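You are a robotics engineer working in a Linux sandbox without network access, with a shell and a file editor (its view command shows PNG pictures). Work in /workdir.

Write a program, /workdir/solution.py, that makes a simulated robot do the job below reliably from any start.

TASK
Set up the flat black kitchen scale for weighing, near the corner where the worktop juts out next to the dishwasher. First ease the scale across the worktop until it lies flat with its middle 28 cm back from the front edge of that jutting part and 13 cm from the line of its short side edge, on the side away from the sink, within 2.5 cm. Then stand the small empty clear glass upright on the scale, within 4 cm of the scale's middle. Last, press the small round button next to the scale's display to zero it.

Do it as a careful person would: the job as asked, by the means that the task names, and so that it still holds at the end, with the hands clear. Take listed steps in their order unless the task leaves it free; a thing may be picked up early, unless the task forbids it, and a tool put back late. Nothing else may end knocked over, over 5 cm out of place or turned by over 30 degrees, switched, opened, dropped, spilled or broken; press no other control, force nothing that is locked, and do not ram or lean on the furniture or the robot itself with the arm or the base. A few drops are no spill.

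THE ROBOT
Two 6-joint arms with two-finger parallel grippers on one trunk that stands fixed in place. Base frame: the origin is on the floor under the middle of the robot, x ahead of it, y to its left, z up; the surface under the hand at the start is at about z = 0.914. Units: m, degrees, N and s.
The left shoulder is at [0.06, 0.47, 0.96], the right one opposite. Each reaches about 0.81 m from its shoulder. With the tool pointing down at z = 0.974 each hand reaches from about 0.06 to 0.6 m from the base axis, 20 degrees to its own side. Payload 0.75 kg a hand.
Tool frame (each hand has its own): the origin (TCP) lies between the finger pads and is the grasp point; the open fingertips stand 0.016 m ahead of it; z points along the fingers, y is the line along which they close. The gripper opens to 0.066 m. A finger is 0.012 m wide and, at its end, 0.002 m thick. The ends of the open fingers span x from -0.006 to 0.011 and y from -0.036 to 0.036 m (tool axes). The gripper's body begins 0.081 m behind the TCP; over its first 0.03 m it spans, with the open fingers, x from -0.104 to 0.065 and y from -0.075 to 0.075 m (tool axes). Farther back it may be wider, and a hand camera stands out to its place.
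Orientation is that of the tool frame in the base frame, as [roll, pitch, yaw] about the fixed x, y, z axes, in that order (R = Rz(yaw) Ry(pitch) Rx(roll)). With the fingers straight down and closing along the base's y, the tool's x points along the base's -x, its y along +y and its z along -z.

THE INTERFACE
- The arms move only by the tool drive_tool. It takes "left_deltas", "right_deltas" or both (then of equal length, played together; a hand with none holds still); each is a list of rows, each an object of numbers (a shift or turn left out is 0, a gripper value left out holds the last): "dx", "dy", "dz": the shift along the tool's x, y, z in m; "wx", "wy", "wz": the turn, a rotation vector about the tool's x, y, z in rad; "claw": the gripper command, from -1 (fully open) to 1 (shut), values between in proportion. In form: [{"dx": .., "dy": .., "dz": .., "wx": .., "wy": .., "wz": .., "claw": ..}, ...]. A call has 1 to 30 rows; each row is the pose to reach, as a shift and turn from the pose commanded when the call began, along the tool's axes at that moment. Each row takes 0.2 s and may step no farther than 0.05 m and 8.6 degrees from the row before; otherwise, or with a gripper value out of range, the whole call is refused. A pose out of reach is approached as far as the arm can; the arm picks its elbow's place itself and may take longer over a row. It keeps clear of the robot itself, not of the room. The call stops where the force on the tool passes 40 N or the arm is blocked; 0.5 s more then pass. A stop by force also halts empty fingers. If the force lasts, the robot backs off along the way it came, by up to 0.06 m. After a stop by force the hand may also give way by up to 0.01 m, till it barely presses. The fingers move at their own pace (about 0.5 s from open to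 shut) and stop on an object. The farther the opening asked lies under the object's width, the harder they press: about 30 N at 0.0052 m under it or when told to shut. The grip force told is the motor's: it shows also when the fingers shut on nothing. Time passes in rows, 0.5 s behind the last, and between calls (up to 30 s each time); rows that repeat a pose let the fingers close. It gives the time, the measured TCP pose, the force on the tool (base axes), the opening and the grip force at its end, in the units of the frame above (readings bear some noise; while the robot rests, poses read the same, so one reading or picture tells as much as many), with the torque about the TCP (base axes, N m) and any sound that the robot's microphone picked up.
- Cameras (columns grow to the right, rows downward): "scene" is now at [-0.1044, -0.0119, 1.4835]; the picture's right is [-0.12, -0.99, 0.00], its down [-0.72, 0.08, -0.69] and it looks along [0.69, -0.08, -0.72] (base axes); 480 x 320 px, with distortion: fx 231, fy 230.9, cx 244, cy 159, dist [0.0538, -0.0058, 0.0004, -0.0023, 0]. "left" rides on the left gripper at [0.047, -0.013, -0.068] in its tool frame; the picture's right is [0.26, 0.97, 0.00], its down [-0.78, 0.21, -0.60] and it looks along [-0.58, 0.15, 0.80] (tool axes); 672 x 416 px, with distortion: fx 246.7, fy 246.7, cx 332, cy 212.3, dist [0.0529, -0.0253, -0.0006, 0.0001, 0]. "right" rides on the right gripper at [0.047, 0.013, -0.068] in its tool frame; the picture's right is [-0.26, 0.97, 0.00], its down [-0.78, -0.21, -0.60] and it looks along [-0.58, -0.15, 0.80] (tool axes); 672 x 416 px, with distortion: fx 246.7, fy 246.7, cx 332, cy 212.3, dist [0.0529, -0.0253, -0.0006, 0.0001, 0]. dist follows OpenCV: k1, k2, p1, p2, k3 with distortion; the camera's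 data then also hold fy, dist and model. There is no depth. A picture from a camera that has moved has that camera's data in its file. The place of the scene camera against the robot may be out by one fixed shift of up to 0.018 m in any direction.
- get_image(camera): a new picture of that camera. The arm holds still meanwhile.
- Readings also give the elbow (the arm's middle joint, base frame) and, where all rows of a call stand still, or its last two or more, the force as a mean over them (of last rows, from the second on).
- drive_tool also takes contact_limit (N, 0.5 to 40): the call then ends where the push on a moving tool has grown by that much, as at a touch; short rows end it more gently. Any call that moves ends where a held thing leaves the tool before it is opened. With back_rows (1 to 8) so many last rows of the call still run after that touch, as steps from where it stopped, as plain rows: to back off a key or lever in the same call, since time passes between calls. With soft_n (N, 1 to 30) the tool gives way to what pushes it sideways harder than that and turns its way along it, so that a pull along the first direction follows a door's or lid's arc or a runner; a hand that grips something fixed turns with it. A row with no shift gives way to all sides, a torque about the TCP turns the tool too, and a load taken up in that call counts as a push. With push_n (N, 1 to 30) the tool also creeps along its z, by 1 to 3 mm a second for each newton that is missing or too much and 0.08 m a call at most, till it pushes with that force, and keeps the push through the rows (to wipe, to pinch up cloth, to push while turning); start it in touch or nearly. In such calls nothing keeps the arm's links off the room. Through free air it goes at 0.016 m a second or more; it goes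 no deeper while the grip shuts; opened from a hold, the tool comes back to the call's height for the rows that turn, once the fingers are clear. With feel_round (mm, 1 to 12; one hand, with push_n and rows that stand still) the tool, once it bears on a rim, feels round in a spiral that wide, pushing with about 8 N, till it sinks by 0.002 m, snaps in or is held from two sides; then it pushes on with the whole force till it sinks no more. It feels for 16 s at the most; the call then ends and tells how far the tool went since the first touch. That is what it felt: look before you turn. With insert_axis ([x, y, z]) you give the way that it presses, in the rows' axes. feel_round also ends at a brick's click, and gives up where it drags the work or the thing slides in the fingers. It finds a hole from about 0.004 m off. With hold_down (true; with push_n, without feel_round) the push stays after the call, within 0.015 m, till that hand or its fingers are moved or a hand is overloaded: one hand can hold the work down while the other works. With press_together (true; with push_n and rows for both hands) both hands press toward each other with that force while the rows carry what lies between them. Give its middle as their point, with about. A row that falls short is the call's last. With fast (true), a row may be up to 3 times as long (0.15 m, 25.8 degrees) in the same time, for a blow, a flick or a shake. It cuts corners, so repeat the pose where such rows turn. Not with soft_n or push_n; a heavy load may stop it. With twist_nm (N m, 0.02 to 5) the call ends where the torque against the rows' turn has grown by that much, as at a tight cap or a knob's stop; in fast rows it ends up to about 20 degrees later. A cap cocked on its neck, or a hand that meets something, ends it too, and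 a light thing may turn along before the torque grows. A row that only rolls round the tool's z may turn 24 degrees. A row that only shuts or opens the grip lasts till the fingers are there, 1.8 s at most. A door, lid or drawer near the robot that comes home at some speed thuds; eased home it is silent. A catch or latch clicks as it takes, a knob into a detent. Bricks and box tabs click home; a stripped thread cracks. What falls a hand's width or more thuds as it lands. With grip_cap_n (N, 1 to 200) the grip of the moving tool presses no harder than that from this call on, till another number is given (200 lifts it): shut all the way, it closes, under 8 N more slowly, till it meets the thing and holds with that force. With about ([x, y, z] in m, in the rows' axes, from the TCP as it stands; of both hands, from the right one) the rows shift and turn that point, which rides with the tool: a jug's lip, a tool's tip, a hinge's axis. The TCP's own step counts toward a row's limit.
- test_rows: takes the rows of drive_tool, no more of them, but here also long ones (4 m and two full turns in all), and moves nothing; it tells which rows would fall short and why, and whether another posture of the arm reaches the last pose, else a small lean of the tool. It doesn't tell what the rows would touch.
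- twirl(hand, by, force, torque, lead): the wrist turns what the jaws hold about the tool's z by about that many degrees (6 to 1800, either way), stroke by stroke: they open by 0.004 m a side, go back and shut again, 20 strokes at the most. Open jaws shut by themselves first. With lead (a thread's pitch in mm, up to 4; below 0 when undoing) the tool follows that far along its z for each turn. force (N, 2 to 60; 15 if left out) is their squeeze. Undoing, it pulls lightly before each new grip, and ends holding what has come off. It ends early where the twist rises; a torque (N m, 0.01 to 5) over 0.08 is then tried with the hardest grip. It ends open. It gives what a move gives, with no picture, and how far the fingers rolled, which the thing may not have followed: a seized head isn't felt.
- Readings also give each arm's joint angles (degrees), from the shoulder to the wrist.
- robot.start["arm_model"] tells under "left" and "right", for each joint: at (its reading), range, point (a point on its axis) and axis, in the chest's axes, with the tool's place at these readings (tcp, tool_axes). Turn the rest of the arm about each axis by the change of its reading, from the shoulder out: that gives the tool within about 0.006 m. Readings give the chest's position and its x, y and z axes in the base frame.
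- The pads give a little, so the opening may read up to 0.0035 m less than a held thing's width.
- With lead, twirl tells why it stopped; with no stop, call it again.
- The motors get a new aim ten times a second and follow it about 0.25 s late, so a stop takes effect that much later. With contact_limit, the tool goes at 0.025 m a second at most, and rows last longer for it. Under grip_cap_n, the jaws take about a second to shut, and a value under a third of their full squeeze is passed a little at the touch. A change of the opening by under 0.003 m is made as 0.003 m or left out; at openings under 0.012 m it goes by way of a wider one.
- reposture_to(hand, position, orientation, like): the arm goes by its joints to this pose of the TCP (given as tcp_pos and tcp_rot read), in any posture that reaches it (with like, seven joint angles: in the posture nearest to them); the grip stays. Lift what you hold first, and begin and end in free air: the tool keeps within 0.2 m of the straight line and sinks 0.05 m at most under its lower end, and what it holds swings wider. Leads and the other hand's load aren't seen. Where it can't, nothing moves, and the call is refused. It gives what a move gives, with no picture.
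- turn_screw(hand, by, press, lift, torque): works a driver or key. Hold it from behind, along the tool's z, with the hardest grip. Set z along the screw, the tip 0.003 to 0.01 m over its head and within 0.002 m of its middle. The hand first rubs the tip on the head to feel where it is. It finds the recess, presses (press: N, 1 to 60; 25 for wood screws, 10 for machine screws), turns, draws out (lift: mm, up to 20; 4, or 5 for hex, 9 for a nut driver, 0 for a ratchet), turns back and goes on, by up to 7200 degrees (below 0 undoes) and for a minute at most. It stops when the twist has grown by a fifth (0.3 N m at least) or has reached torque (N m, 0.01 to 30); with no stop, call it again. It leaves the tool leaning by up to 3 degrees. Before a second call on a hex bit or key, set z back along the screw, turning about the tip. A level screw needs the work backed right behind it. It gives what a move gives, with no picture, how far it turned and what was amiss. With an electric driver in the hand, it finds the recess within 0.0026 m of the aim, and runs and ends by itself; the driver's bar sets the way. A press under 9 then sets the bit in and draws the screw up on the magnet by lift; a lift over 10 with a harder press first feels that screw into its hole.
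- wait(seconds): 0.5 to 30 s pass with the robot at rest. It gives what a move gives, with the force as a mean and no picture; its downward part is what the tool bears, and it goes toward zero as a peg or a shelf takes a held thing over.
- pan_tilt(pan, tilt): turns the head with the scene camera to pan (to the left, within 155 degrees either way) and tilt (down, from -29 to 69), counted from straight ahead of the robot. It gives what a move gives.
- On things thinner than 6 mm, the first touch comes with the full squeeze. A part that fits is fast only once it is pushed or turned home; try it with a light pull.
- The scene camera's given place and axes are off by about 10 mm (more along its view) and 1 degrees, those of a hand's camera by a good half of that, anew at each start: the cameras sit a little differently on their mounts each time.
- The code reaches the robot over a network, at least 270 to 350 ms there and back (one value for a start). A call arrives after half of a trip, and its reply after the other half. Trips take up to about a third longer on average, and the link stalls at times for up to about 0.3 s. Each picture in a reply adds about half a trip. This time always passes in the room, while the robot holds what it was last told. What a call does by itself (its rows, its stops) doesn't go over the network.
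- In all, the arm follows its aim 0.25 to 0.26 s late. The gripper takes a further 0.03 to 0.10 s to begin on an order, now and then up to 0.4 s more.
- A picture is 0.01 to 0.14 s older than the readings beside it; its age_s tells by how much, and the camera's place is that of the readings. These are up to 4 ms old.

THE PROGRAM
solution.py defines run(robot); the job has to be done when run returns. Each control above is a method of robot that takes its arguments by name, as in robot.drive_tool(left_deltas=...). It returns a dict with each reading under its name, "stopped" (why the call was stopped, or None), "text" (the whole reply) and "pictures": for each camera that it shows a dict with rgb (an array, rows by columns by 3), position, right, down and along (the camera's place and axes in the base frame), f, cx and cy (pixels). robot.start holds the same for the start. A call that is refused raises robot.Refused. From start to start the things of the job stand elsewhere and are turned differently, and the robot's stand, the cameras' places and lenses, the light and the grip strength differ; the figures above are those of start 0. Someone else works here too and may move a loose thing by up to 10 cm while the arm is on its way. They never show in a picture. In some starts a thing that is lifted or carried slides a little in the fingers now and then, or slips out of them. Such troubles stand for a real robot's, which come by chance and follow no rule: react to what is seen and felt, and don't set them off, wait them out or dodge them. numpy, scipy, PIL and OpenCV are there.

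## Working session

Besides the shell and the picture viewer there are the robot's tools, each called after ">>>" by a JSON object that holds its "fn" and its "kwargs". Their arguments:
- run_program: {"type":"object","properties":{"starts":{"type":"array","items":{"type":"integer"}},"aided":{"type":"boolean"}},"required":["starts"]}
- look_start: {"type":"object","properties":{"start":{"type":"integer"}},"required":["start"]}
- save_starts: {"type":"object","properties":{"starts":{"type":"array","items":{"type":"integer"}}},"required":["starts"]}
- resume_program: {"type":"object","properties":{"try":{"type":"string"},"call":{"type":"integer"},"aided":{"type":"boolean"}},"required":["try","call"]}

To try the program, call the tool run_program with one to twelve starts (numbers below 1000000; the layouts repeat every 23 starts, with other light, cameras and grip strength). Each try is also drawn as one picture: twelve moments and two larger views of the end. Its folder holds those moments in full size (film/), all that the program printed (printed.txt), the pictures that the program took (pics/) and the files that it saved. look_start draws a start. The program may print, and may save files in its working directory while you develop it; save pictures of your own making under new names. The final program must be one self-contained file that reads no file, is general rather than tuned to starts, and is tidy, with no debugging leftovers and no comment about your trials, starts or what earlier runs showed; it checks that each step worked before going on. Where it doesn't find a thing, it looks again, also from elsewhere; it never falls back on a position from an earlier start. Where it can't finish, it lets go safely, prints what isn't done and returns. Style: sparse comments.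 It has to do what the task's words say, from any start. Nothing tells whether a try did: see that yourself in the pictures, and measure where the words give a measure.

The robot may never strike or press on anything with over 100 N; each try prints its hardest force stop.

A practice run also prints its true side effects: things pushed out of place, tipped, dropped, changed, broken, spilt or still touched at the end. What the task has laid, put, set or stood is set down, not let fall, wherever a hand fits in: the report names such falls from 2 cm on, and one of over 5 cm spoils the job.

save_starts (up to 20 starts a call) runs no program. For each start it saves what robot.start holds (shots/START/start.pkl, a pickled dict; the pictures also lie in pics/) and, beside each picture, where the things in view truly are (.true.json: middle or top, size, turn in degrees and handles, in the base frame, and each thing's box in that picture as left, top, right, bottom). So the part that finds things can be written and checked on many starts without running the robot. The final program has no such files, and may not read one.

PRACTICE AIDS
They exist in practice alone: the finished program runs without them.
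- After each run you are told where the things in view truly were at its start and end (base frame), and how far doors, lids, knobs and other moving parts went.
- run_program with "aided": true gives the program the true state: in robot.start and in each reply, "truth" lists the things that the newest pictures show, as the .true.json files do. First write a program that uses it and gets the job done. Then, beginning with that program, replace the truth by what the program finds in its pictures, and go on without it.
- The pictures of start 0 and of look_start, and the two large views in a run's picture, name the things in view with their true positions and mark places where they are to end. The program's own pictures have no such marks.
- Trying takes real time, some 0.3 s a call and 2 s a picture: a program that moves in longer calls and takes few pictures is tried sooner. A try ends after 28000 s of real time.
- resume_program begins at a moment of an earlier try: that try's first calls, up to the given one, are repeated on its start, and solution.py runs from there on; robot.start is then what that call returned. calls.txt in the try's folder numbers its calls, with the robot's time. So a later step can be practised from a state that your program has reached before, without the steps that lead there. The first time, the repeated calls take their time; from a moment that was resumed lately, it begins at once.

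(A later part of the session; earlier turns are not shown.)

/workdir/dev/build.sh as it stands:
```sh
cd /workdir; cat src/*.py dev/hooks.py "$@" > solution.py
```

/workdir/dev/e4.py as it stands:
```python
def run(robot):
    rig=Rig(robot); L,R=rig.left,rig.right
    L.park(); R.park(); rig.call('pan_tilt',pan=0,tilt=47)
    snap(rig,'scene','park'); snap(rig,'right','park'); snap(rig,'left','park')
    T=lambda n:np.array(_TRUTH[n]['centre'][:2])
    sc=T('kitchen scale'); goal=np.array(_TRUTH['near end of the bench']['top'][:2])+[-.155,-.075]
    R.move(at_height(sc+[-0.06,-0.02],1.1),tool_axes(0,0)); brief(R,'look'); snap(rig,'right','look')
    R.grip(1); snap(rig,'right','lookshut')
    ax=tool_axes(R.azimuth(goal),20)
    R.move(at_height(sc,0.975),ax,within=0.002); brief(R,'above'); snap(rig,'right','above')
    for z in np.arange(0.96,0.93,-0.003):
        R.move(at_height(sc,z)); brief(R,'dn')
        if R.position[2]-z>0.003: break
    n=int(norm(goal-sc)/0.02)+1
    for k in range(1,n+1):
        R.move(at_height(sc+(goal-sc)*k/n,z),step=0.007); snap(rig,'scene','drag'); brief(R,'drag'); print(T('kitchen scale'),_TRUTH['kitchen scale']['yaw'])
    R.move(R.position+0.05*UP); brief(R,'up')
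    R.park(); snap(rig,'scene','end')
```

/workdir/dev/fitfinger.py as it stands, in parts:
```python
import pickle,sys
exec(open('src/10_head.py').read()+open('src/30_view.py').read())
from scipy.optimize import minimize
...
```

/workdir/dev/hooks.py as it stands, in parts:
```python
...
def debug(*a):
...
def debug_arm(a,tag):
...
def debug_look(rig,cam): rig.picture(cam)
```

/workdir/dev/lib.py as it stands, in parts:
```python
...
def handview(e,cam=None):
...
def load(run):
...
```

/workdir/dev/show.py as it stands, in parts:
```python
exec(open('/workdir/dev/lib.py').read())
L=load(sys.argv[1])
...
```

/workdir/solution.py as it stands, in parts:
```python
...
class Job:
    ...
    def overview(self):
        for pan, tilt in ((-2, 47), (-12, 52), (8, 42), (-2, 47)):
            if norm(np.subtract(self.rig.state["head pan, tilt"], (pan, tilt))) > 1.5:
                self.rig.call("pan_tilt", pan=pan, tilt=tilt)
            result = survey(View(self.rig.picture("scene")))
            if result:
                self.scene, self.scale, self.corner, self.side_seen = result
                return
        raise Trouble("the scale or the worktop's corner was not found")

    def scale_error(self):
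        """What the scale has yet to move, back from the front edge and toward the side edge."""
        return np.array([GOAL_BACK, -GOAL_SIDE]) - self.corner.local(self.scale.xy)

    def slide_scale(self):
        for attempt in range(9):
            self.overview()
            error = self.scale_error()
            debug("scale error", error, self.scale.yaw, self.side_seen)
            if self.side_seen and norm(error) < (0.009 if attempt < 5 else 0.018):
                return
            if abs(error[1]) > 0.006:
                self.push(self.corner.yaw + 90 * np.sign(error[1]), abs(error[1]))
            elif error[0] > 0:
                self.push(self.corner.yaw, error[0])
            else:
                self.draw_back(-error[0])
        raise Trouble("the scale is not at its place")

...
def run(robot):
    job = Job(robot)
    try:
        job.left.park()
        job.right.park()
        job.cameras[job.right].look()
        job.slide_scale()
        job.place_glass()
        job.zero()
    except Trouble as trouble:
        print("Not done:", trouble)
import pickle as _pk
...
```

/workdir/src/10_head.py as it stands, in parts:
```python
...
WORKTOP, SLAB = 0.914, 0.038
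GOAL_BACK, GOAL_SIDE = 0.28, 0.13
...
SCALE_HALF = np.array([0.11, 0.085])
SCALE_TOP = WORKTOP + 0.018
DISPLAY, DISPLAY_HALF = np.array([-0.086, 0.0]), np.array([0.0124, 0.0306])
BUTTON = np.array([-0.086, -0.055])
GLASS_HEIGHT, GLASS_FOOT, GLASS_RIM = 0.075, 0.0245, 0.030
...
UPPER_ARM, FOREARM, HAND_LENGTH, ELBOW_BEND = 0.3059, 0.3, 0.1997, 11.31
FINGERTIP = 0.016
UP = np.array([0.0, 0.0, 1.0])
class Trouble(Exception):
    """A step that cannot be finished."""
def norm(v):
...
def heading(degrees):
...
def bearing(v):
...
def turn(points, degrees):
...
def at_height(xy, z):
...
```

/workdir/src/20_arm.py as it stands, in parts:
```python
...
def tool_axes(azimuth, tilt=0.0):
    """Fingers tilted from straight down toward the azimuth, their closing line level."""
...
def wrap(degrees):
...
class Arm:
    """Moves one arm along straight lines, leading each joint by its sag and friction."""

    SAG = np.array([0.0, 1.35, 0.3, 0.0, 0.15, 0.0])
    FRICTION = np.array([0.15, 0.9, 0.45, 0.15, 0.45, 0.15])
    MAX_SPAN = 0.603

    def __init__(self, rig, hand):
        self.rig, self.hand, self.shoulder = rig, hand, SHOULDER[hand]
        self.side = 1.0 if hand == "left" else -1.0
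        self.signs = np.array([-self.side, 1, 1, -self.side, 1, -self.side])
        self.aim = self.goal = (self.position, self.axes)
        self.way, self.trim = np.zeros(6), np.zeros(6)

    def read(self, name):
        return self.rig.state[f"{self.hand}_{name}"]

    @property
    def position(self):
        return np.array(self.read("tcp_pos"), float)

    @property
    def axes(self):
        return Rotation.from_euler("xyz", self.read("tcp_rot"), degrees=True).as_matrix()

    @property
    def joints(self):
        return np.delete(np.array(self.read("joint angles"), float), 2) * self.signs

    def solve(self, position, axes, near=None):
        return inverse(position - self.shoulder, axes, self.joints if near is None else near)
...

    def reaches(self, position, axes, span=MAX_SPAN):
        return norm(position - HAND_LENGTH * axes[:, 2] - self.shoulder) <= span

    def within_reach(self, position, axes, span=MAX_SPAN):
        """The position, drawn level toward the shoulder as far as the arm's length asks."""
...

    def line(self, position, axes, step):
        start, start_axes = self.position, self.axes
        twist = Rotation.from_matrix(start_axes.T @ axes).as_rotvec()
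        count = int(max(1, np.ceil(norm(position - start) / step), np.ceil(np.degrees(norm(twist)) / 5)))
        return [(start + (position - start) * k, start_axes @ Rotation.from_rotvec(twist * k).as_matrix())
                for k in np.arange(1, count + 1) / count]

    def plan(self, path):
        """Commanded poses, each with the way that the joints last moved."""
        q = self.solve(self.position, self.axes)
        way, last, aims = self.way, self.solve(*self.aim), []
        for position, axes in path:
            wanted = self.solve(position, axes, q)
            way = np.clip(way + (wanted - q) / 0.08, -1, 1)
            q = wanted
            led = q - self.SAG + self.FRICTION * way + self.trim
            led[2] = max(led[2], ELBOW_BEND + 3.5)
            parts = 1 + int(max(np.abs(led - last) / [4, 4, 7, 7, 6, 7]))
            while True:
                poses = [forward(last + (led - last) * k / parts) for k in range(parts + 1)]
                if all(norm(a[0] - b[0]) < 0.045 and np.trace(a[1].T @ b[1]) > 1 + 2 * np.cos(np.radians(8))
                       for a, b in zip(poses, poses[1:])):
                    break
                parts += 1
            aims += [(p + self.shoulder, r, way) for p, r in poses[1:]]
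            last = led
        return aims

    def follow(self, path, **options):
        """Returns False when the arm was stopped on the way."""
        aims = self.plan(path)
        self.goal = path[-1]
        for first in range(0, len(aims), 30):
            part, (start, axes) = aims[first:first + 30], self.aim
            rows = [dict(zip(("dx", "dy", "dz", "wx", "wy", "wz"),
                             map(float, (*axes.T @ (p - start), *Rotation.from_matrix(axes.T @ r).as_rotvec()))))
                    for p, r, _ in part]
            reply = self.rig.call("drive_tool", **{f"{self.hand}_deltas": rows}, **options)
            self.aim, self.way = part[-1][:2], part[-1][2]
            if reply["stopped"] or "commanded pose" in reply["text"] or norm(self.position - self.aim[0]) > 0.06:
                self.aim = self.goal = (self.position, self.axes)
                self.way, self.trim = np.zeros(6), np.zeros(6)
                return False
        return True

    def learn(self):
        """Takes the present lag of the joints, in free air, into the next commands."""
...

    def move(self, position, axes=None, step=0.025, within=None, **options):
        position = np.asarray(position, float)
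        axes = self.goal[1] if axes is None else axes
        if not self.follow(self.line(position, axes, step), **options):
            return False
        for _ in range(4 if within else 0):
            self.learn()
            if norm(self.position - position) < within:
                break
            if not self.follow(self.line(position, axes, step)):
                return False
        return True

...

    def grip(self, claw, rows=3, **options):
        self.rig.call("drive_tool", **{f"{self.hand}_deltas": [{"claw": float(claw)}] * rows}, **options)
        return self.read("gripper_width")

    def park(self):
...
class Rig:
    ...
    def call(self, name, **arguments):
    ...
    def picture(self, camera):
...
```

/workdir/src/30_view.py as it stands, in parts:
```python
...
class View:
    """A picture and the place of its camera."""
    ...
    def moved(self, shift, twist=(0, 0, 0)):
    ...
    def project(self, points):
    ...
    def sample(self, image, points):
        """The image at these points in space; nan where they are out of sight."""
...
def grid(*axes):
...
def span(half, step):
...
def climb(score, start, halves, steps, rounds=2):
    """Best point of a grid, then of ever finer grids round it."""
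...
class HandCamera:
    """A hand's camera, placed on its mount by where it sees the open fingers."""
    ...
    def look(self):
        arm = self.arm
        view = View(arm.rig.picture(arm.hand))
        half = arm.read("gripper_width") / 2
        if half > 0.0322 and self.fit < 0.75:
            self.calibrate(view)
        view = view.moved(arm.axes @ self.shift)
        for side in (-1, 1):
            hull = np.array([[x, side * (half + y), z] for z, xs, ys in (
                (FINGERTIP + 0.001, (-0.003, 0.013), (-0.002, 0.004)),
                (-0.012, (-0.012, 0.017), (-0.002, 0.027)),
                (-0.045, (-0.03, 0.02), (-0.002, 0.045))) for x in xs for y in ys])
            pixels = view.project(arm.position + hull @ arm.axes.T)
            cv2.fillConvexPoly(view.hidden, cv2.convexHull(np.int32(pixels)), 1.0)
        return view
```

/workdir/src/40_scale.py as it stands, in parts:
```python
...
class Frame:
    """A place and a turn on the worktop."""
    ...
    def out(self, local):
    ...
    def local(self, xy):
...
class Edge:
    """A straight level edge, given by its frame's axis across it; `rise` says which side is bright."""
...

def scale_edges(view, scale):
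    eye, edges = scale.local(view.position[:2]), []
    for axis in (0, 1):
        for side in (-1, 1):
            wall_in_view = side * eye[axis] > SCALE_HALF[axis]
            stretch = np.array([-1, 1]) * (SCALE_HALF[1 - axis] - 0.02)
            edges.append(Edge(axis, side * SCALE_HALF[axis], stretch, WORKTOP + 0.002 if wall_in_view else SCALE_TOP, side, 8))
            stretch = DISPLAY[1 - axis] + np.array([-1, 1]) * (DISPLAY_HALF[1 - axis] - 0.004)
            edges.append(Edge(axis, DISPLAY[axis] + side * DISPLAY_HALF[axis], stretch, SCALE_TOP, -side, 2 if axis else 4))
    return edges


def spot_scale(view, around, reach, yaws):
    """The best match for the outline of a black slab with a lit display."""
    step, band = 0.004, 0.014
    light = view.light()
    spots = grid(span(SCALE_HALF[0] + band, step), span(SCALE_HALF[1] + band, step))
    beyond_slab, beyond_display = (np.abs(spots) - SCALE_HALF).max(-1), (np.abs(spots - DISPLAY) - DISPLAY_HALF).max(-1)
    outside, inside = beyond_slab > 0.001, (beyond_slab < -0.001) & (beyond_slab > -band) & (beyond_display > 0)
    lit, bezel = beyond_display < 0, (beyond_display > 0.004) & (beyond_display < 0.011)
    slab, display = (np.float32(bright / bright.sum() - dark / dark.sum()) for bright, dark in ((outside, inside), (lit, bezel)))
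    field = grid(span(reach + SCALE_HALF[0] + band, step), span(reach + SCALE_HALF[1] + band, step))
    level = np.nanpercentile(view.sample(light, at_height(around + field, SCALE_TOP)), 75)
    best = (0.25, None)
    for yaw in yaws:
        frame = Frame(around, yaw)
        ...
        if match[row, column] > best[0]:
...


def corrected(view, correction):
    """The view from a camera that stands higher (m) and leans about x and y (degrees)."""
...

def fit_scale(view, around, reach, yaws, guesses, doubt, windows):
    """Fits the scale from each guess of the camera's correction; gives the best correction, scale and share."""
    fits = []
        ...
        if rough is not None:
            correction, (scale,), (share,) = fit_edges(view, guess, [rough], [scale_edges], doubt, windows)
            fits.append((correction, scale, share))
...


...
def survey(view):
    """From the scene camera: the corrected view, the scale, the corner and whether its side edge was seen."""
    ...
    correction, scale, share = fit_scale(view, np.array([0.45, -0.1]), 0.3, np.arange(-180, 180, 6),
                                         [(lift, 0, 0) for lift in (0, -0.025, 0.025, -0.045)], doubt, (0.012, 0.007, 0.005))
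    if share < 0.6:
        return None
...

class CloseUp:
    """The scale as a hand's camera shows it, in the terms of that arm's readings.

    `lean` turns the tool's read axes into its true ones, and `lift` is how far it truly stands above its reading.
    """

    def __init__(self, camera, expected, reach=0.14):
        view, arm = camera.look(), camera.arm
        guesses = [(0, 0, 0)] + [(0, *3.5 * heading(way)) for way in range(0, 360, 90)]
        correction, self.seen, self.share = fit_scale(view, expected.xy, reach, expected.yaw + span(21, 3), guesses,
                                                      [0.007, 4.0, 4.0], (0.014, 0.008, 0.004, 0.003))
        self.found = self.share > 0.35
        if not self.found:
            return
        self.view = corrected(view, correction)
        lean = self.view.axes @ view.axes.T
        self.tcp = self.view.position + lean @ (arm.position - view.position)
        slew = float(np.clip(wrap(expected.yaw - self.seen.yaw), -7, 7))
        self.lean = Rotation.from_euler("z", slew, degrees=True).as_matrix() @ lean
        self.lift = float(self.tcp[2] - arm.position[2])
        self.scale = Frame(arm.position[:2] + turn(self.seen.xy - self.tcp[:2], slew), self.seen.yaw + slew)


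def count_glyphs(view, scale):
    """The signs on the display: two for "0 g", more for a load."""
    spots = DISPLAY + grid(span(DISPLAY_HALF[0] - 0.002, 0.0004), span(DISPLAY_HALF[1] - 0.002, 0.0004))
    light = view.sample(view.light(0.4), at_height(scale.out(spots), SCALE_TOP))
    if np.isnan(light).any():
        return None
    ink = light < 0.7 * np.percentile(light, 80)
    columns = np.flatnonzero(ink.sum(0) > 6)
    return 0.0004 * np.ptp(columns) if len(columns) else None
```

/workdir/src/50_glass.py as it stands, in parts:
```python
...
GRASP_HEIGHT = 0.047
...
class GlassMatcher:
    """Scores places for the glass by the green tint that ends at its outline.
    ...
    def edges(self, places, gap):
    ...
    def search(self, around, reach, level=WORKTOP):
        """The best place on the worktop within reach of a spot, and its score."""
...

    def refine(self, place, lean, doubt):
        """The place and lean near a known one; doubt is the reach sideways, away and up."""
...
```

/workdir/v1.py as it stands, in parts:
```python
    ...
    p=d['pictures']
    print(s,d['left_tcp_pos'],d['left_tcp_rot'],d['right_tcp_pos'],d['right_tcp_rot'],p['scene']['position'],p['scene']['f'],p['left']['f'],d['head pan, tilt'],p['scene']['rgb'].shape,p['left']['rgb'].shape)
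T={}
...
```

```bash
cd /workdir
python3 dev/show.py 12 16 17 20 24 31 33 34 35; python3 - <<'E'
import pickle
s=pickle.load(open('/workdir/shots/0/start.pkl','rb'))
m=s['arm_model']['left']
print(m.keys() if isinstance(m,dict) else m)
print([ (j['at'],j['range']) for j in m['joints']] if 'joints' in m else m)
E
```

```text
dict_keys(['at', 'range', 'point', 'axis', 'slides', 'tcp', 'tool_axes'])
{'at': [60.09, 14.27, 0.0, 65.29, -0.02, 101.06, 60.08], 'range': [[-175.0, 175.0], [-104.0, 70.0], [0.0, 0.0], [2.0, 178.0], [-175.0, 175.0], [-105.0, 126.0], [-175.0, 175.0]], 'point': [[0.06, 0.47, -0.048], [0.06, 0.47, 0.0], [0.06, 0.47, 0.0], [0.1257, 0.3559, 0.2761], [0.2237, 0.1854, 0.3123], [0.2728, 0.1001, 0.3304], [0.2722, 0.1011, 0.2257]], 'axis': [[0.0, 0.0, -1.0], [0.8668, 0.4987, 0.0], [0.0, 0.0, 0.0], [0.8668, 0.4987, 0.0], [-0.4904, 0.8524, -0.1813], [0.8668, 0.4987, 0.0003], [0.0051, -0.0095, 0.9999]], 'slides': [False, False, False, False, False, False, False], 'tcp': [0.2718, 0.102, 0.1307], 'tool_axes': [[-1.0, -0.0006, 0.0043], [-0.0006, 1.0, 0.0095], [-0.0043, 0.0095, -0.9999]]}
```

View /workdir/pics/v.png

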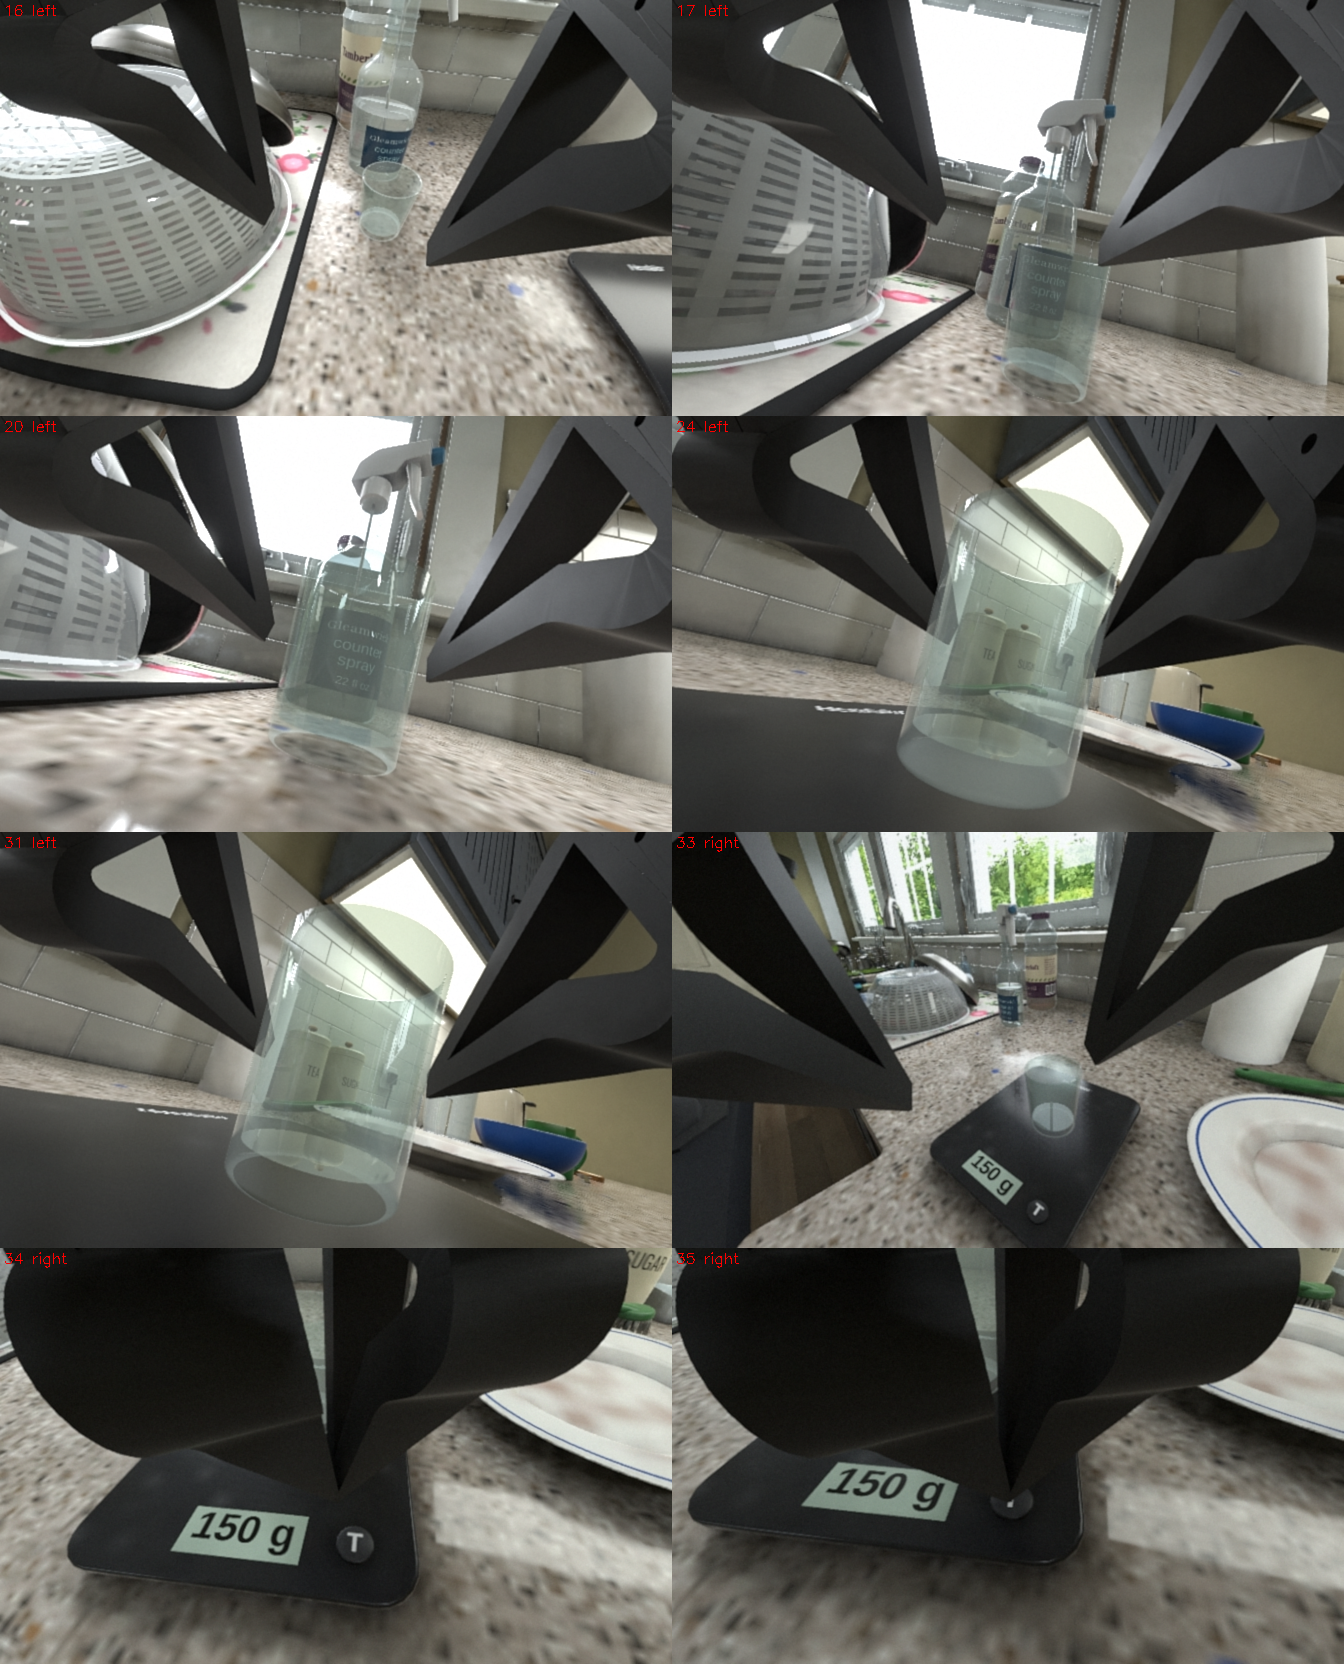

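```bash
cd /workdir; cat > dev/t11.py <<'E'
exec(open('/workdir/dev/lib.py').read())
L=load('12'); cams={}
v0,c,a=handview(L[0]); 
e=L[33]; v,c,a=handview(e,c)
n=CloseUp(c,Frame([.5,-.1],6))
vs,sc,co,_=survey(View(L[32]['pic']))
ims=[]
for view,fr,blur in ((n.view,n.seen,1.2),(vs,sc,.7)):
    m=GlassMatcher(view,blur)
    P=at_height(fr.out(grid(span(.11,.003),span(.085,.003))),SCALE_TOP+GRASP_HEIGHT)
    S=m.edges(P.reshape(-1,3),.004).reshape(P.shape[:2])
    i=np.unravel_index(S.argmax(),S.shape); print(fr.local(P[i][:2]),S.max(),np.percentile(S,[50,90,97]))
    u=np.int32(view.project(at_height(fr.xy,SCALE_TOP+.03))); r=100 if blur>1 else 45
    for im in (view.rgb*1.5,np.dstack([m.tint*500+100]*3)):
        im=np.clip(im[max(u[1]-r,0):u[1]+r,u[0]-r:u[0]+r],0,255).astype(np.uint8)
        if blur>1: im=im[::-1,::-1]
        ims.append(cv2.resize(np.ascontiguousarray(im),(400,400),interpolation=cv2.INTER_CUBIC))
print(turn(np.array([.509,-.113])-[.499,-.104],-6))
cv2.imwrite('pics/v.png',np.hstack(ims)[...,::-1])
E
python3 dev/t11.py
```

```text
[ 0.012 -0.012] 0.5507680507267223 [0.0199 0.0973 0.1716]
[ 0.009 -0.009] 0.3250343808794723 [-0.0021  0.0872  0.1817]
[ 0.009 -0.01 ]
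```

View /workdir/pics/v.png

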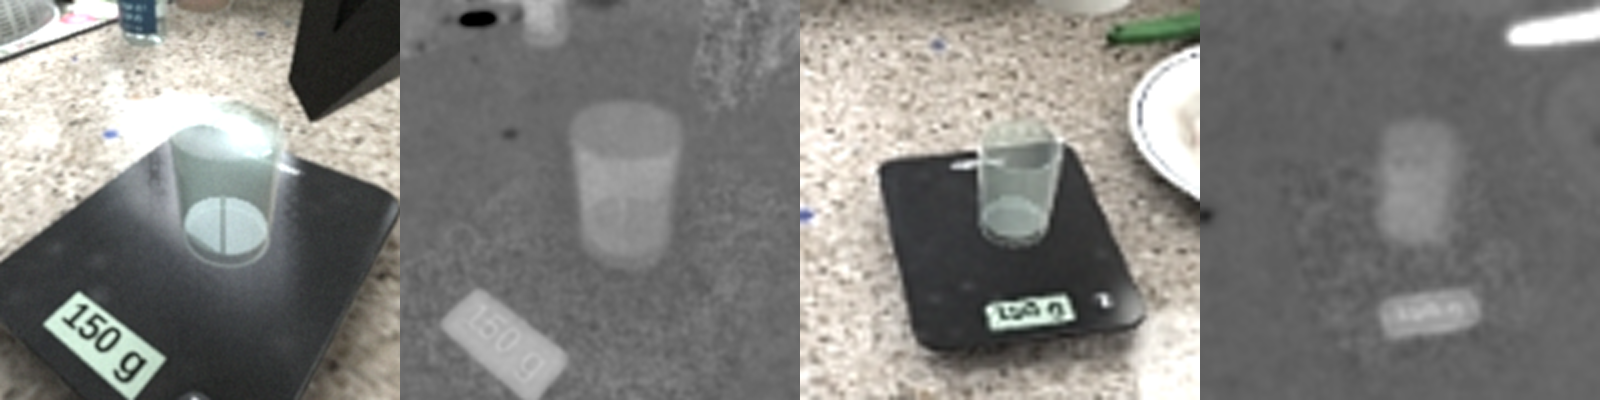

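```bash
cd /workdir; cp -r src src_v1; python3 - <<'E'
s=open('src/20_arm.py').read()
s=s.replace("    MAX_SPAN = 0.603\n","    EASY_SPAN, FULL_SPAN, STRETCHED = 0.56, 0.601, 55.0\n")
s=s.replace('''    def reaches(self, position, axes, span=MAX_SPAN):
        return norm(position - HAND_LENGTH * axes[:, 2] - self.shoulder) <= span

    def within_reach(self, position, axes, span=MAX_SPAN):''','''    def stretch(self, position, axes):
        return norm(position - HAND_LENGTH * axes[:, 2] - self.shoulder)

    def within_reach(self, position, axes, span=EASY_SPAN):''')
a=s.index("    def line("); b=s.index("    def plan(")
s=s[:a]+'''    def line(self, position, axes, step):
        start, start_axes = self.position, self.axes
        twist = Rotation.from_matrix(start_axes.T @ axes).as_rotvec()
        count = int(max(1, np.ceil(norm(position - start) / step), np.ceil(np.degrees(norm(twist)) / 5)))
        return [(start + (position - start) * k, start_axes @ Rotation.from_rotvec(twist * k).as_matrix())
                for k in np.arange(count + 1) / count]

    def stairs(self, path):
        """Near full stretch the shoulder and the elbow take turns, as their joint friction would read as a blow."""
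        stepped, last = path[:1], self.solve(*path[0])
        for position, axes in path[1:]:
            q = self.solve(position, axes, last)
            if min(q[2], last[2]) < self.STRETCHED and (q[1] - last[1]) * (q[2] - last[2]) < 0:
                treads = np.linspace(last, q, 2 + int(abs(q[2] - last[2]) / 3.5))
                for before, after in zip(treads, treads[1:]):
                    riser = after.copy()
                    riser[1:3] = np.minimum(before, after)[1:3] - 0.3
                    for tcp, tool in map(forward, (riser, riser, after, after)):
                        stepped.append((self.shoulder + tcp + HAND_LENGTH * (axes - tool)[:, 2], axes))
            else:
                stepped.append((position, axes))
            last = q
        return stepped

'''+s[b:]
s=s.replace('''        q = self.solve(self.position, self.axes)
        way, last, aims = self.way, self.solve(*self.aim), []
        for position, axes in path:''','''        q = self.solve(*path[0])
        way, last, aims = self.way, self.solve(*self.aim), []
        for position, axes in path[1:]:''')
s=s.replace("def follow(self, path, **options):","def follow(self, path):").replace('''rows}, **options)
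            self.aim''','''rows})
            self.aim''')
a=s.index("    def move("); b=s.index("    def grip(")
s=s[:a]+'''    def move(self, position, axes=None, step=0.025, within=None, level=False):
        """Returns False when the arm was stopped; `level` keeps strictly to the line."""
        axes = self.goal[1] if axes is None else axes
        for _ in range(4):
            path = self.line(position, axes, step)
            if not self.follow(path if level else self.stairs(path)):
                return False
            if within is None:
                break
            self.learn()
            if norm(self.position - position) < within:
                break
        return True

    def feel_down(self, depth, lag=0.003):
        """Sinks in small steps; True once the tool has stalled that far behind its aim."""
        (start, axes), heights = self.goal, [self.position[2]]
        for sunk in np.arange(0.003, depth + 0.001, 0.003):
            if not self.follow([self.goal, (start - sunk * UP, axes)]):
                return True
            heights.append(self.position[2])
            if len(heights) > 2 and heights[-2] - heights[-1] < 0.0012 and sunk - (heights[0] - heights[-1]) > lag:
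                debug("felt", np.round(-np.diff(heights) * 1000, 1))
                return True
        debug("felt nothing", np.round(-np.diff(heights) * 1000, 1))
        return False

'''+s[b:]
s=s.replace('''    def grip(self, claw, rows=3, **options):
        self.rig.call("drive_tool", **{f"{self.hand}_deltas": [{"claw": float(claw)}] * rows}, **options)
        return self.read("gripper_width")
''','''    def grip(self, claw):
        self.rig.call("drive_tool", **{f"{self.hand}_deltas": [{"claw": float(claw)}] * 4})
''')
s=s.replace('''    @property
    def joints(self):''','''    @property
    def opening(self):
        return self.read("gripper_width")

    @property
    def joints(self):''')
open('src/20_arm.py','w').write(s)

s=open('src/30_view.py').read()
s=s.replace('arm.read("gripper_width") / 2','arm.opening / 2')
open('src/30_view.py','w').write(s)

s=open('src/40_scale.py').read()
a=s.index("def scale_edges"); b=s.index("def spot_scale")
s=s[:a]+'''def display_edges(view, scale):
    return [Edge(axis, DISPLAY[axis] + side * DISPLAY_HALF[axis],
                 DISPLAY[1 - axis] + np.array([-1, 1]) * (DISPLAY_HALF[1 - axis] - 0.004), SCALE_TOP, -side, 2 if axis else 4)
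            for axis in (0, 1) for side in (-1, 1)]


def scale_edges(view, scale):
    eye, edges = scale.local(view.position[:2]), display_edges(view, scale)
    for axis in (0, 1):
        for side in (-1, 1):
            wall_in_view = side * eye[axis] > SCALE_HALF[axis]
            stretch = np.array([-1, 1]) * (SCALE_HALF[1 - axis] - 0.02)
            edges.append(Edge(axis, side * SCALE_HALF[axis], stretch, WORKTOP + 0.002 if wall_in_view else SCALE_TOP, side, 8))
    return edges


'''+s[b:]
s=s.replace("def fit_scale(view, around, reach, yaws, guesses, doubt, windows):","def fit_scale(view, around, reach, yaws, guesses, edges, doubt, windows):").replace("[rough], [scale_edges], doubt, windows)","[rough], [edges], doubt, windows)")
s=s.replace("(0, -0.025, 0.025, -0.045)], doubt, (0.012, 0.007, 0.005))","(0, -0.025, 0.025, -0.045)],\n                                         scale_edges, doubt, (0.012, 0.007, 0.005))")
a=s.index("class CloseUp")
s=s[:a]+'''class CloseUp:
    """The scale as a hand's camera shows it, in the terms of that arm's readings.

    `lean` turns the tool's read axes into its true ones, and `lift` is how far it truly stands above its reading.
    With the lean known from an earlier look, the display alone is enough.
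    """

    def __init__(self, camera, expected, lean=None):
        arm, view = camera.arm, camera.look()
        if lean is None:
            start, guesses = view, [(0, 0, 0)] + [(0, *3.5 * heading(way)) for way in range(0, 360, 90)]
            fit = fit_scale(start, expected.xy, 0.14, expected.yaw + span(21, 3), guesses,
                            scale_edges, [0.007, 4.0, 4.0], (0.014, 0.008, 0.004, 0.003))
        else:
            start = view.moved(0, Rotation.from_matrix(lean).as_rotvec())
            fit = fit_scale(start, expected.xy, 0.04, expected.yaw + span(9, 3), [(lift, 0, 0) for lift in (0, 0.01, -0.01)],
                            display_edges, [0.01, 0.5, 0.5], (0.007, 0.004, 0.002))
        correction, self.seen, self.share = fit
        self.found = self.share > 0.45
        if not self.found:
            return
        self.view = corrected(start, correction)
        lean = self.view.axes @ view.axes.T
        tcp = self.view.position + lean @ (arm.position - view.position)
        slew = float(np.clip(wrap(expected.yaw - self.seen.yaw), -9, 9))
        self.lean = Rotation.from_euler("z", slew, degrees=True).as_matrix() @ lean
        self.lift = float(tcp[2] - arm.position[2])
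        self.scale = Frame(arm.position[:2] + turn(self.seen.xy - tcp[:2], slew), self.seen.yaw + slew)

    def shows_zero(self):
        """A reading of one digit, as "0 g", takes up about two fifths of the display."""
        step = 0.0004
        spots = DISPLAY + grid(span(DISPLAY_HALF[0] - 0.003, step), span(DISPLAY_HALF[1] - 0.003, step))
        light = self.view.sample(self.view.light(0.4), at_height(self.seen.out(spots), SCALE_TOP))
        inked = np.flatnonzero((light < 0.7 * np.percentile(light, 80)).sum(0) > 6)
        debug("ink", len(inked) and step * np.ptp(inked))
        return len(inked) > 0 and 0.015 < step * np.ptp(inked) < 0.033
'''
open('src/40_scale.py','w').write(s)

s=open('src/50_glass.py').read()
s=s.replace('''    def refine(''','''    def search_scale(self, scale):
        """The best place on the scale's top, in the scale's axes, and its score."""
        return climb(lambda spots: self.edges(at_height(scale.out(spots), SCALE_TOP + GRASP_HEIGHT), 0.004),
                     [0, 0], SCALE_HALF, [0.004, 0.004], 1)

    def refine(''')
open('src/50_glass.py','w').write(s)
E
cat > src/60_job.py <<'E'
# ---------------------------------------------------------------- the job

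GLASS_TILT, GLASS_SKEW = 68.0, 18.0
TAPER = 2 * (GLASS_RIM - GLASS_FOOT) / GLASS_HEIGHT


class Job:
    def __init__(self, robot):
        self.rig = Rig(robot)
        self.left, self.right = self.rig.left, self.rig.right
        self.cameras = {arm: HandCamera(arm) for arm in (self.left, self.right)}
        self.scene = self.scale = self.corner = self.side_seen = None
        self.overshoot = np.zeros(4)
        self.glass_hint = None

    def withdraw(self, arm):
        """Up, in toward the shoulder and round to the side."""
        if arm.position[2] < 1.06:
            arm.move(arm.within_reach(at_height(arm.position[:2], 1.08), arm.axes), arm.axes)
        azimuth = arm.azimuth(arm.position)
        if norm(arm.position[:2] - arm.shoulder[:2]) > 0.4:
            arm.move(at_height(arm.shoulder[:2] + 0.36 * heading(azimuth), 1.14), tool_axes(azimuth + 10 * arm.side), step=0.035)
        arm.park()

    def overview(self):
        for pan, tilt in ((-2, 47), (-12, 52), (8, 42), (-2, 47)):
            if norm(np.subtract(self.rig.state["head pan, tilt"], (pan, tilt))) > 1.5:
                self.rig.call("pan_tilt", pan=pan, tilt=tilt)
            result = survey(View(self.rig.picture("scene")))
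            if result:
                self.scene, self.scale, self.corner, self.side_seen = result
                debug("scale error", self.scale_error(), self.scale.xy, self.scale.yaw, self.corner.yaw, self.side_seen)
                return
            debug("survey failed")
        raise Trouble("the scale or the worktop's corner was not found")

    def look_at_scale(self, arm):
        """From where the whole scale shows below the fingers; None if it is not where the overview had it."""
        azimuth = arm.azimuth(self.scale.xy)
        for skew, tilt, back, z in ((-15, 30, 0.17, 1.12), (15, 22, 0.15, 1.16)):
            axes = tool_axes(azimuth + skew * arm.side, tilt)
            arm.move(arm.within_reach(at_height(self.scale.xy - back * heading(azimuth), z), axes), axes, step=0.035)
            near = CloseUp(self.cameras[arm], self.scale)
            debug("close", arm.hand, near.share, near.found and (near.scale.xy, round(near.lift, 4), Rotation.from_matrix(near.lean).as_rotvec(degrees=True).round(1)), self.cameras[arm].shift, self.cameras[arm].fit)
            if near.found and norm(near.scale.xy - self.scale.xy) < 0.045:
                return near
        return None

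    # The scale

    def scale_error(self):
        """What the scale has yet to move, back from the front edge and toward the side edge."""
        return np.array([GOAL_BACK, -GOAL_SIDE]) - self.corner.local(self.scale.xy)

    def slide_scale(self):
        """One push toward the goal; a long way is taken in two, so that the first shows the hand's error."""
        back, across = error = self.scale_error()
        if abs(across) > 0.33 * max(back, 0) + 0.004 and abs(across) > -0.5 * back:
            shift = np.array([0.0, across])
        else:
            shift = np.array([back, np.clip(across, -0.4 * abs(back), 0.4 * abs(back))]) * (0.55 if back > 0.05 else 1.0)
        shift = turn(shift, self.corner.yaw)
        side = int(round(wrap(bearing(shift) - self.scale.yaw) / 90)) % 4
        start, inward = self.scale.xy, heading(self.scale.yaw + 90 * side)
        arm = self.left if turn(inward, -self.corner.yaw)[1] < -0.7 else self.right
        near = self.look_at_scale(arm)
        pushed = near is not None and self.push(arm, near, side, shift)
        self.withdraw(arm)
        self.overview()
        excess = (self.scale.xy - start - shift) @ inward
        debug("pushed", pushed, side, shift, excess)
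        if pushed and abs(excess) < 0.022:
            self.overshoot[side] += excess

    def push(self, arm, near, side, shift):
        """Both fingertips bear on one side of the scale, which keeps it square; the far side is hooked."""
        scale = near.scale
        inward, depth, width = heading(scale.yaw + 90 * side), SCALE_HALF[side % 2], SCALE_HALF[1 - side % 2]
        along = turn(inward, 90)
        hook = turn(inward, -self.corner.yaw)[0] < -0.7
        azimuth = scale.yaw + 90 * side + 180 * hook + np.clip(wrap(self.corner.yaw - scale.yaw), -4, 4)
        off_centre = np.clip(-depth * (shift @ along) / (shift @ inward), 0.06 - width, width - 0.06)
        contact = scale.xy - inward * (depth + self.overshoot[side]) + along * off_centre
        probe, begin, end = scale.xy - 0.4 * depth * inward, contact - 0.025 * inward, contact + shift

        def tcp(spot, z, tilt):
            """For the fingertips' lower end at the height z, and the part that meets the scale at the spot."""
            cos, sin = heading(tilt)
            lead = FINGERTIP * sin + (-0.011 * cos - 0.012 * np.tan(np.radians(tilt + 6)) if hook else 0.001)
            return at_height(spot - lead * heading(azimuth), z + FINGERTIP * cos + 0.011 * sin)

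        def stretch(tilt):
            return max(arm.stretch(tcp(spot, z, tilt), tool_axes(azimuth, tilt))
                       for spot, z in ((probe, SCALE_TOP + 0.02), (begin, SCALE_TOP + 0.02), (end, WORKTOP)))

        tilt = min(range(12, 58, 3), key=lambda tilt: max(stretch(tilt), 0.545))
        debug("tilt", tilt, stretch(tilt))
        if stretch(tilt) > arm.FULL_SPAN:
            return False
        axes = near.lean.T @ tool_axes(azimuth, tilt)
        arm.move(arm.within_reach(tcp(probe, SCALE_TOP + 0.1, tilt), axes), axes)
        if not (arm.move(tcp(probe, SCALE_TOP + 0.018, tilt), within=0.003) and arm.feel_down(0.036)):
            return False
        top = arm.position[2] - tcp(probe, 0.0, tilt)[2]
        debug_arm(arm, "top")
        debug("top", top - SCALE_TOP)
        arm.move(tcp(probe, top + 0.02, tilt))
        if not arm.move(tcp(begin, top + 0.012, tilt), within=0.002):
            return False
        low = top - 0.011
        arm.move(tcp(begin, low, tilt), step=0.006)
        debug_arm(arm, "begin")
        pushed = arm.position[2] < tcp(begin, low + 0.005, tilt)[2]
        for spot in np.linspace(contact, end, 2 + int(norm(shift) / 0.03)):
            if pushed:
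                arm.learn()
                pushed = arm.move(tcp(spot, low, tilt), step=0.008, level=True) and norm(arm.position - arm.goal[0]) < 0.02
                debug_arm(arm, "push")
        arm.move(arm.position + at_height(-0.008 * inward, 0.03), step=0.01)
        return pushed

    # The glass

    def find_glass(self):
        arm = self.left
        hint, score = GlassMatcher(self.scene, 0.7).search(self.corner.out([0.36, 0.15]), 0.17)
        debug("hint", hint, score)
        spots = [spot[:2] for spot in (self.glass_hint, hint) if spot is not None]
        for spot in spots + list(self.corner.out([[0.34, 0.16], [0.45, 0.15], [0.24, 0.12], [0.36, 0.04]])):
            azimuth = arm.azimuth(spot) + GLASS_SKEW
            axes = tool_axes(azimuth, 12)
            arm.move(arm.within_reach(at_height(spot - 0.15 * heading(azimuth), 1.08), axes), axes, step=0.035)
            place, score = GlassMatcher(self.cameras[arm].look(), 1.2).search(spot, 0.14)
            debug("glass", place, score)
            if score > 0.3:
                return place[:2]
        raise Trouble("the glass was not found standing on the worktop")

    def grasp_glass(self, spot, level):
        """Closes in on the glass, looking again at each step."""
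        arm = self.left
        azimuth = arm.azimuth(spot) + GLASS_SKEW
        axes, way, height = tool_axes(azimuth, GLASS_TILT), heading(azimuth), level + GRASP_HEIGHT
        place, lean = at_height(spot, height), np.zeros(2)
        self.glass_hint = spot
        arm.move(at_height(spot - 0.13 * way, height + 0.085), axes)
        for back, above, doubt in ((0.11, 0.035, (0.03, 0.04, 0.018)), (0.07, 0.008, (0.014, 0.02, 0.012)),
                                   (0.045, 0.002, (0.01, 0.015, 0.009)), (0.025, 0.0, (0.008, 0.01, 0.006))):
            arm.move(at_height(place[:2] - back * way, height + above), step=0.012, within=0.0015)
            place, lean, fit = GlassMatcher(self.cameras[arm].look(), 1.5).refine(place, lean, np.array(doubt))
            debug("servo", back, place, lean, fit)
            if fit < 0.25:
                return False
        arm.move(arm.within_reach(at_height(place[:2], height), axes, arm.FULL_SPAN), step=0.008, within=0.002)
        debug_arm(arm, "grasp")
        debug_look(arm.rig, "left")
        arm.grip(1)
        debug_arm(arm, "shut")
        debug_look(arm.rig, "left")
        return self.holding()

    def holding(self):
        return 0.04 < self.left.opening < 0.063

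    def carry_glass(self, level, scale):
        """Carries it low; the glass's taper tells from the opening how far it has slid down in the fingers."""
        arm = self.left
        start, opening = arm.position, arm.opening
        first = bearing(arm.goal[1][:2, 2])
        last = arm.azimuth(scale.xy) + (GLASS_SKEW if norm(scale.xy - arm.shoulder[:2]) < 0.725 else 5)
        count = 1 + int(norm(scale.xy - start[:2]) / 0.04)
        for k in np.arange(count + 1) / count:
            self.glass_hint = arm.position
            if not self.holding():
                return
            spot = start[:2] + (scale.xy - start[:2]) * k
            below = SCALE_TOP if norm(np.maximum(np.abs(scale.local(spot)) - SCALE_HALF, 0)) < 0.095 else WORKTOP
            height = start[2] + below - level + 0.016 + max(arm.opening - opening, 0) / TAPER
            axes = tool_axes(first + wrap(last - first) * k, GLASS_TILT)
            if arm.move(arm.within_reach(at_height(spot, height), axes, arm.FULL_SPAN), axes, step=0.012):
                arm.learn()
            debug_arm(arm, "carry")
            debug_look(arm.rig, "left")

    def let_go(self):
        """Sets down whatever the left hand holds, opens it and backs away."""
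        arm = self.left
        if self.holding():
            arm.feel_down(0.06)
            debug_arm(arm, "down")
            debug_look(arm.rig, "left")
        arm.grip(-1)
        debug_look(arm.rig, "left")
        way = heading(bearing(arm.axes[:2, 2]))
        arm.move(arm.position + at_height(-0.03 * way, 0.002), step=0.008)
        arm.move(arm.position + at_height(-0.04 * way, 0.03), step=0.015)

    def place_glass(self, on_scale):
        near = self.look_at_scale(self.left)
        if near:
            spot, level = (self.find_glass(), WORKTOP) if on_scale is None else (near.scale.out(on_scale), SCALE_TOP)
            if self.grasp_glass(spot, level):
                self.carry_glass(level, near.scale)
            self.let_go()
        self.withdraw(self.left)

    def glass_on_scale(self, near):
        spot, score = GlassMatcher(near.view, 1.2).search_scale(near.seen)
        debug("on scale", spot, score)
        return spot if score > 0.3 else None

    # The button

    def press_button(self, near, lag):
        arm = self.right
        axes, tip = tool_axes(near.scale.yaw + 10, 12), np.array([0.007, 0.0, FINGERTIP])

        def over_button(height):
            return at_height(near.scale.out(BUTTON), SCALE_TOP + height - near.lift) - near.lean @ axes @ tip

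        arm.grip(1)
        arm.move(arm.within_reach(over_button(0.13), axes), axes)
        for height in (0.05, 0.035):
            arm.move(over_button(height), within=0.002)
            near = CloseUp(self.cameras[arm], near.scale, near.lean)
            debug("button", near.share, near.found and (near.scale.xy, near.lift, Rotation.from_matrix(near.lean).as_rotvec(degrees=True)))
            if not near.found:
                break
        else:
            arm.move(over_button(0.014), within=0.0015)
            arm.feel_down(0.025 + lag, lag)
            debug_arm(arm, "press")
            debug_look(arm.rig, "right")
        arm.move(arm.within_reach(at_height(arm.position[:2], SCALE_TOP + 0.14), axes))
        arm.grip(-1)

    def work(self):
        """Looks at how things stand and does the first step that is still open, until none is."""
        pushes = lifts = presses = 0
        self.left.park()
        self.right.park()
        self.cameras[self.right].look()
        self.overview()
        for _ in range(24):
            if not self.side_seen or norm(self.scale_error()) > (0.01 if pushes < 5 and not lifts else 0.02):
                pushes += 1
                if pushes > 10:
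                    raise Trouble("the scale is not at its place")
                self.slide_scale()
                continue
            near = self.look_at_scale(self.right) if lifts else None
            glass = self.glass_on_scale(near) if near else None
            if glass is not None and norm(glass) < 0.033:
                if presses and near.shows_zero():
                    return self.withdraw(self.right)
                presses += 1
                if presses > 4:
                    raise Trouble("the scale is not zeroed")
                self.press_button(near, 0.004 + 0.003 * presses)
                self.withdraw(self.right)
            else:
                if lifts:
                    self.withdraw(self.right)
                lifts += 1
                if lifts > 6:
                    raise Trouble("the glass does not stand on the scale's middle, and the scale is not zeroed")
                self.place_glass(glass)
            self.overview()
        raise Trouble("the steps kept coming undone")


def run(robot):
    job = Job(robot)
    try:
        job.work()
        print("Done.")
    except Trouble as trouble:
        print("Not done:", trouble)
E
sh dev/build.sh
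```

```text
(no output)
```

>>> {"fn": "run_program", "kwargs": {"starts": [5], "aided": true}}

```text
start 5: the program ran to its end; ended at 422 s after 221 calls; force stops 0; side effects: none; picture: runs/013_start5/film.png
truly, at the start (base frame, m): kitchen scale middle [0.459, -0.079, 0.923], turned -90.0 degrees; near end of the bench top [0.755, -0.045, 0.914], turned -90.0 degrees; juice glass middle [0.633, 0.206, 0.952], turned -122.0 degrees; kitchen scale tare button middle [0.373, -0.134, 0.933], slid to -0.0 (shut 0.0, open 0.002); dishwasher start button middle [0.477, 0.182, 0.808], slid to -0.0 (shut 0.0, open 0.003); dishwasher quick button middle [0.477, 0.24, 0.808], slid to -0.0 (shut 0.0, open 0.003); dishwasher power button middle [0.477, 0.298, 0.808], slid to -0.0 (shut 0.0, open 0.003)
truly, at the end (base frame, m): kitchen scale middle [0.533, -0.104, 0.923], turned -93.0 degrees; near end of the bench top [0.755, -0.045, 0.914], turned -90.0 degrees; juice glass middle [0.633, 0.206, 0.952], turned -122.0 degrees; salad spinner bowl middle [0.688, 0.442, 0.984], turned -90.0 degrees; salad spinner basket middle [0.688, 0.442, 0.977], turned -90.0 degrees; striped tea towel middle [0.578, 0.698, 0.929], its own corners [[0.607, 0.805, 0.843], [0.414, 0.666, 0.861], [0.611, 0.6, 0.921], [0.476, 0.711, 0.941]], 25% lying open; used cereal bowl middle [0.66, -0.6, 0.948], turned -90.0 degrees; dishwasher quick button middle [0.477, 0.24, 0.808], slid to -0.0 (shut 0.0, open 0.003)
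truly, parts that move: kitchen scale tare button slides from 0 (shut) to 2 (open) mm: -0 at the start, -0 to -0 on the way, -0 at the end; dishwasher start button slides from 0 (shut) to 3 (open) mm: -0 at the start, -0 to -0 on the way, -0 at the end; dishwasher quick button slides from 0 (shut) to 3 (open) mm: -0 at the start, -0 to -0 on the way, -0 at the end; dishwasher power button slides from 0 (shut) to 3 (open) mm: -0 at the start, -0 to -0 on the way, -0 at the end; cutlery drawer slides from 0 (shut) to 590 (open) mm: 0 at the start, 0 to 0 on the way, 0 at the end; spray trigger turns from 0 (shut) to 22 (open) degrees: -0 at the start, -0 to -0 on the way, -0 at the end
Not done: the scale is not at its place
```

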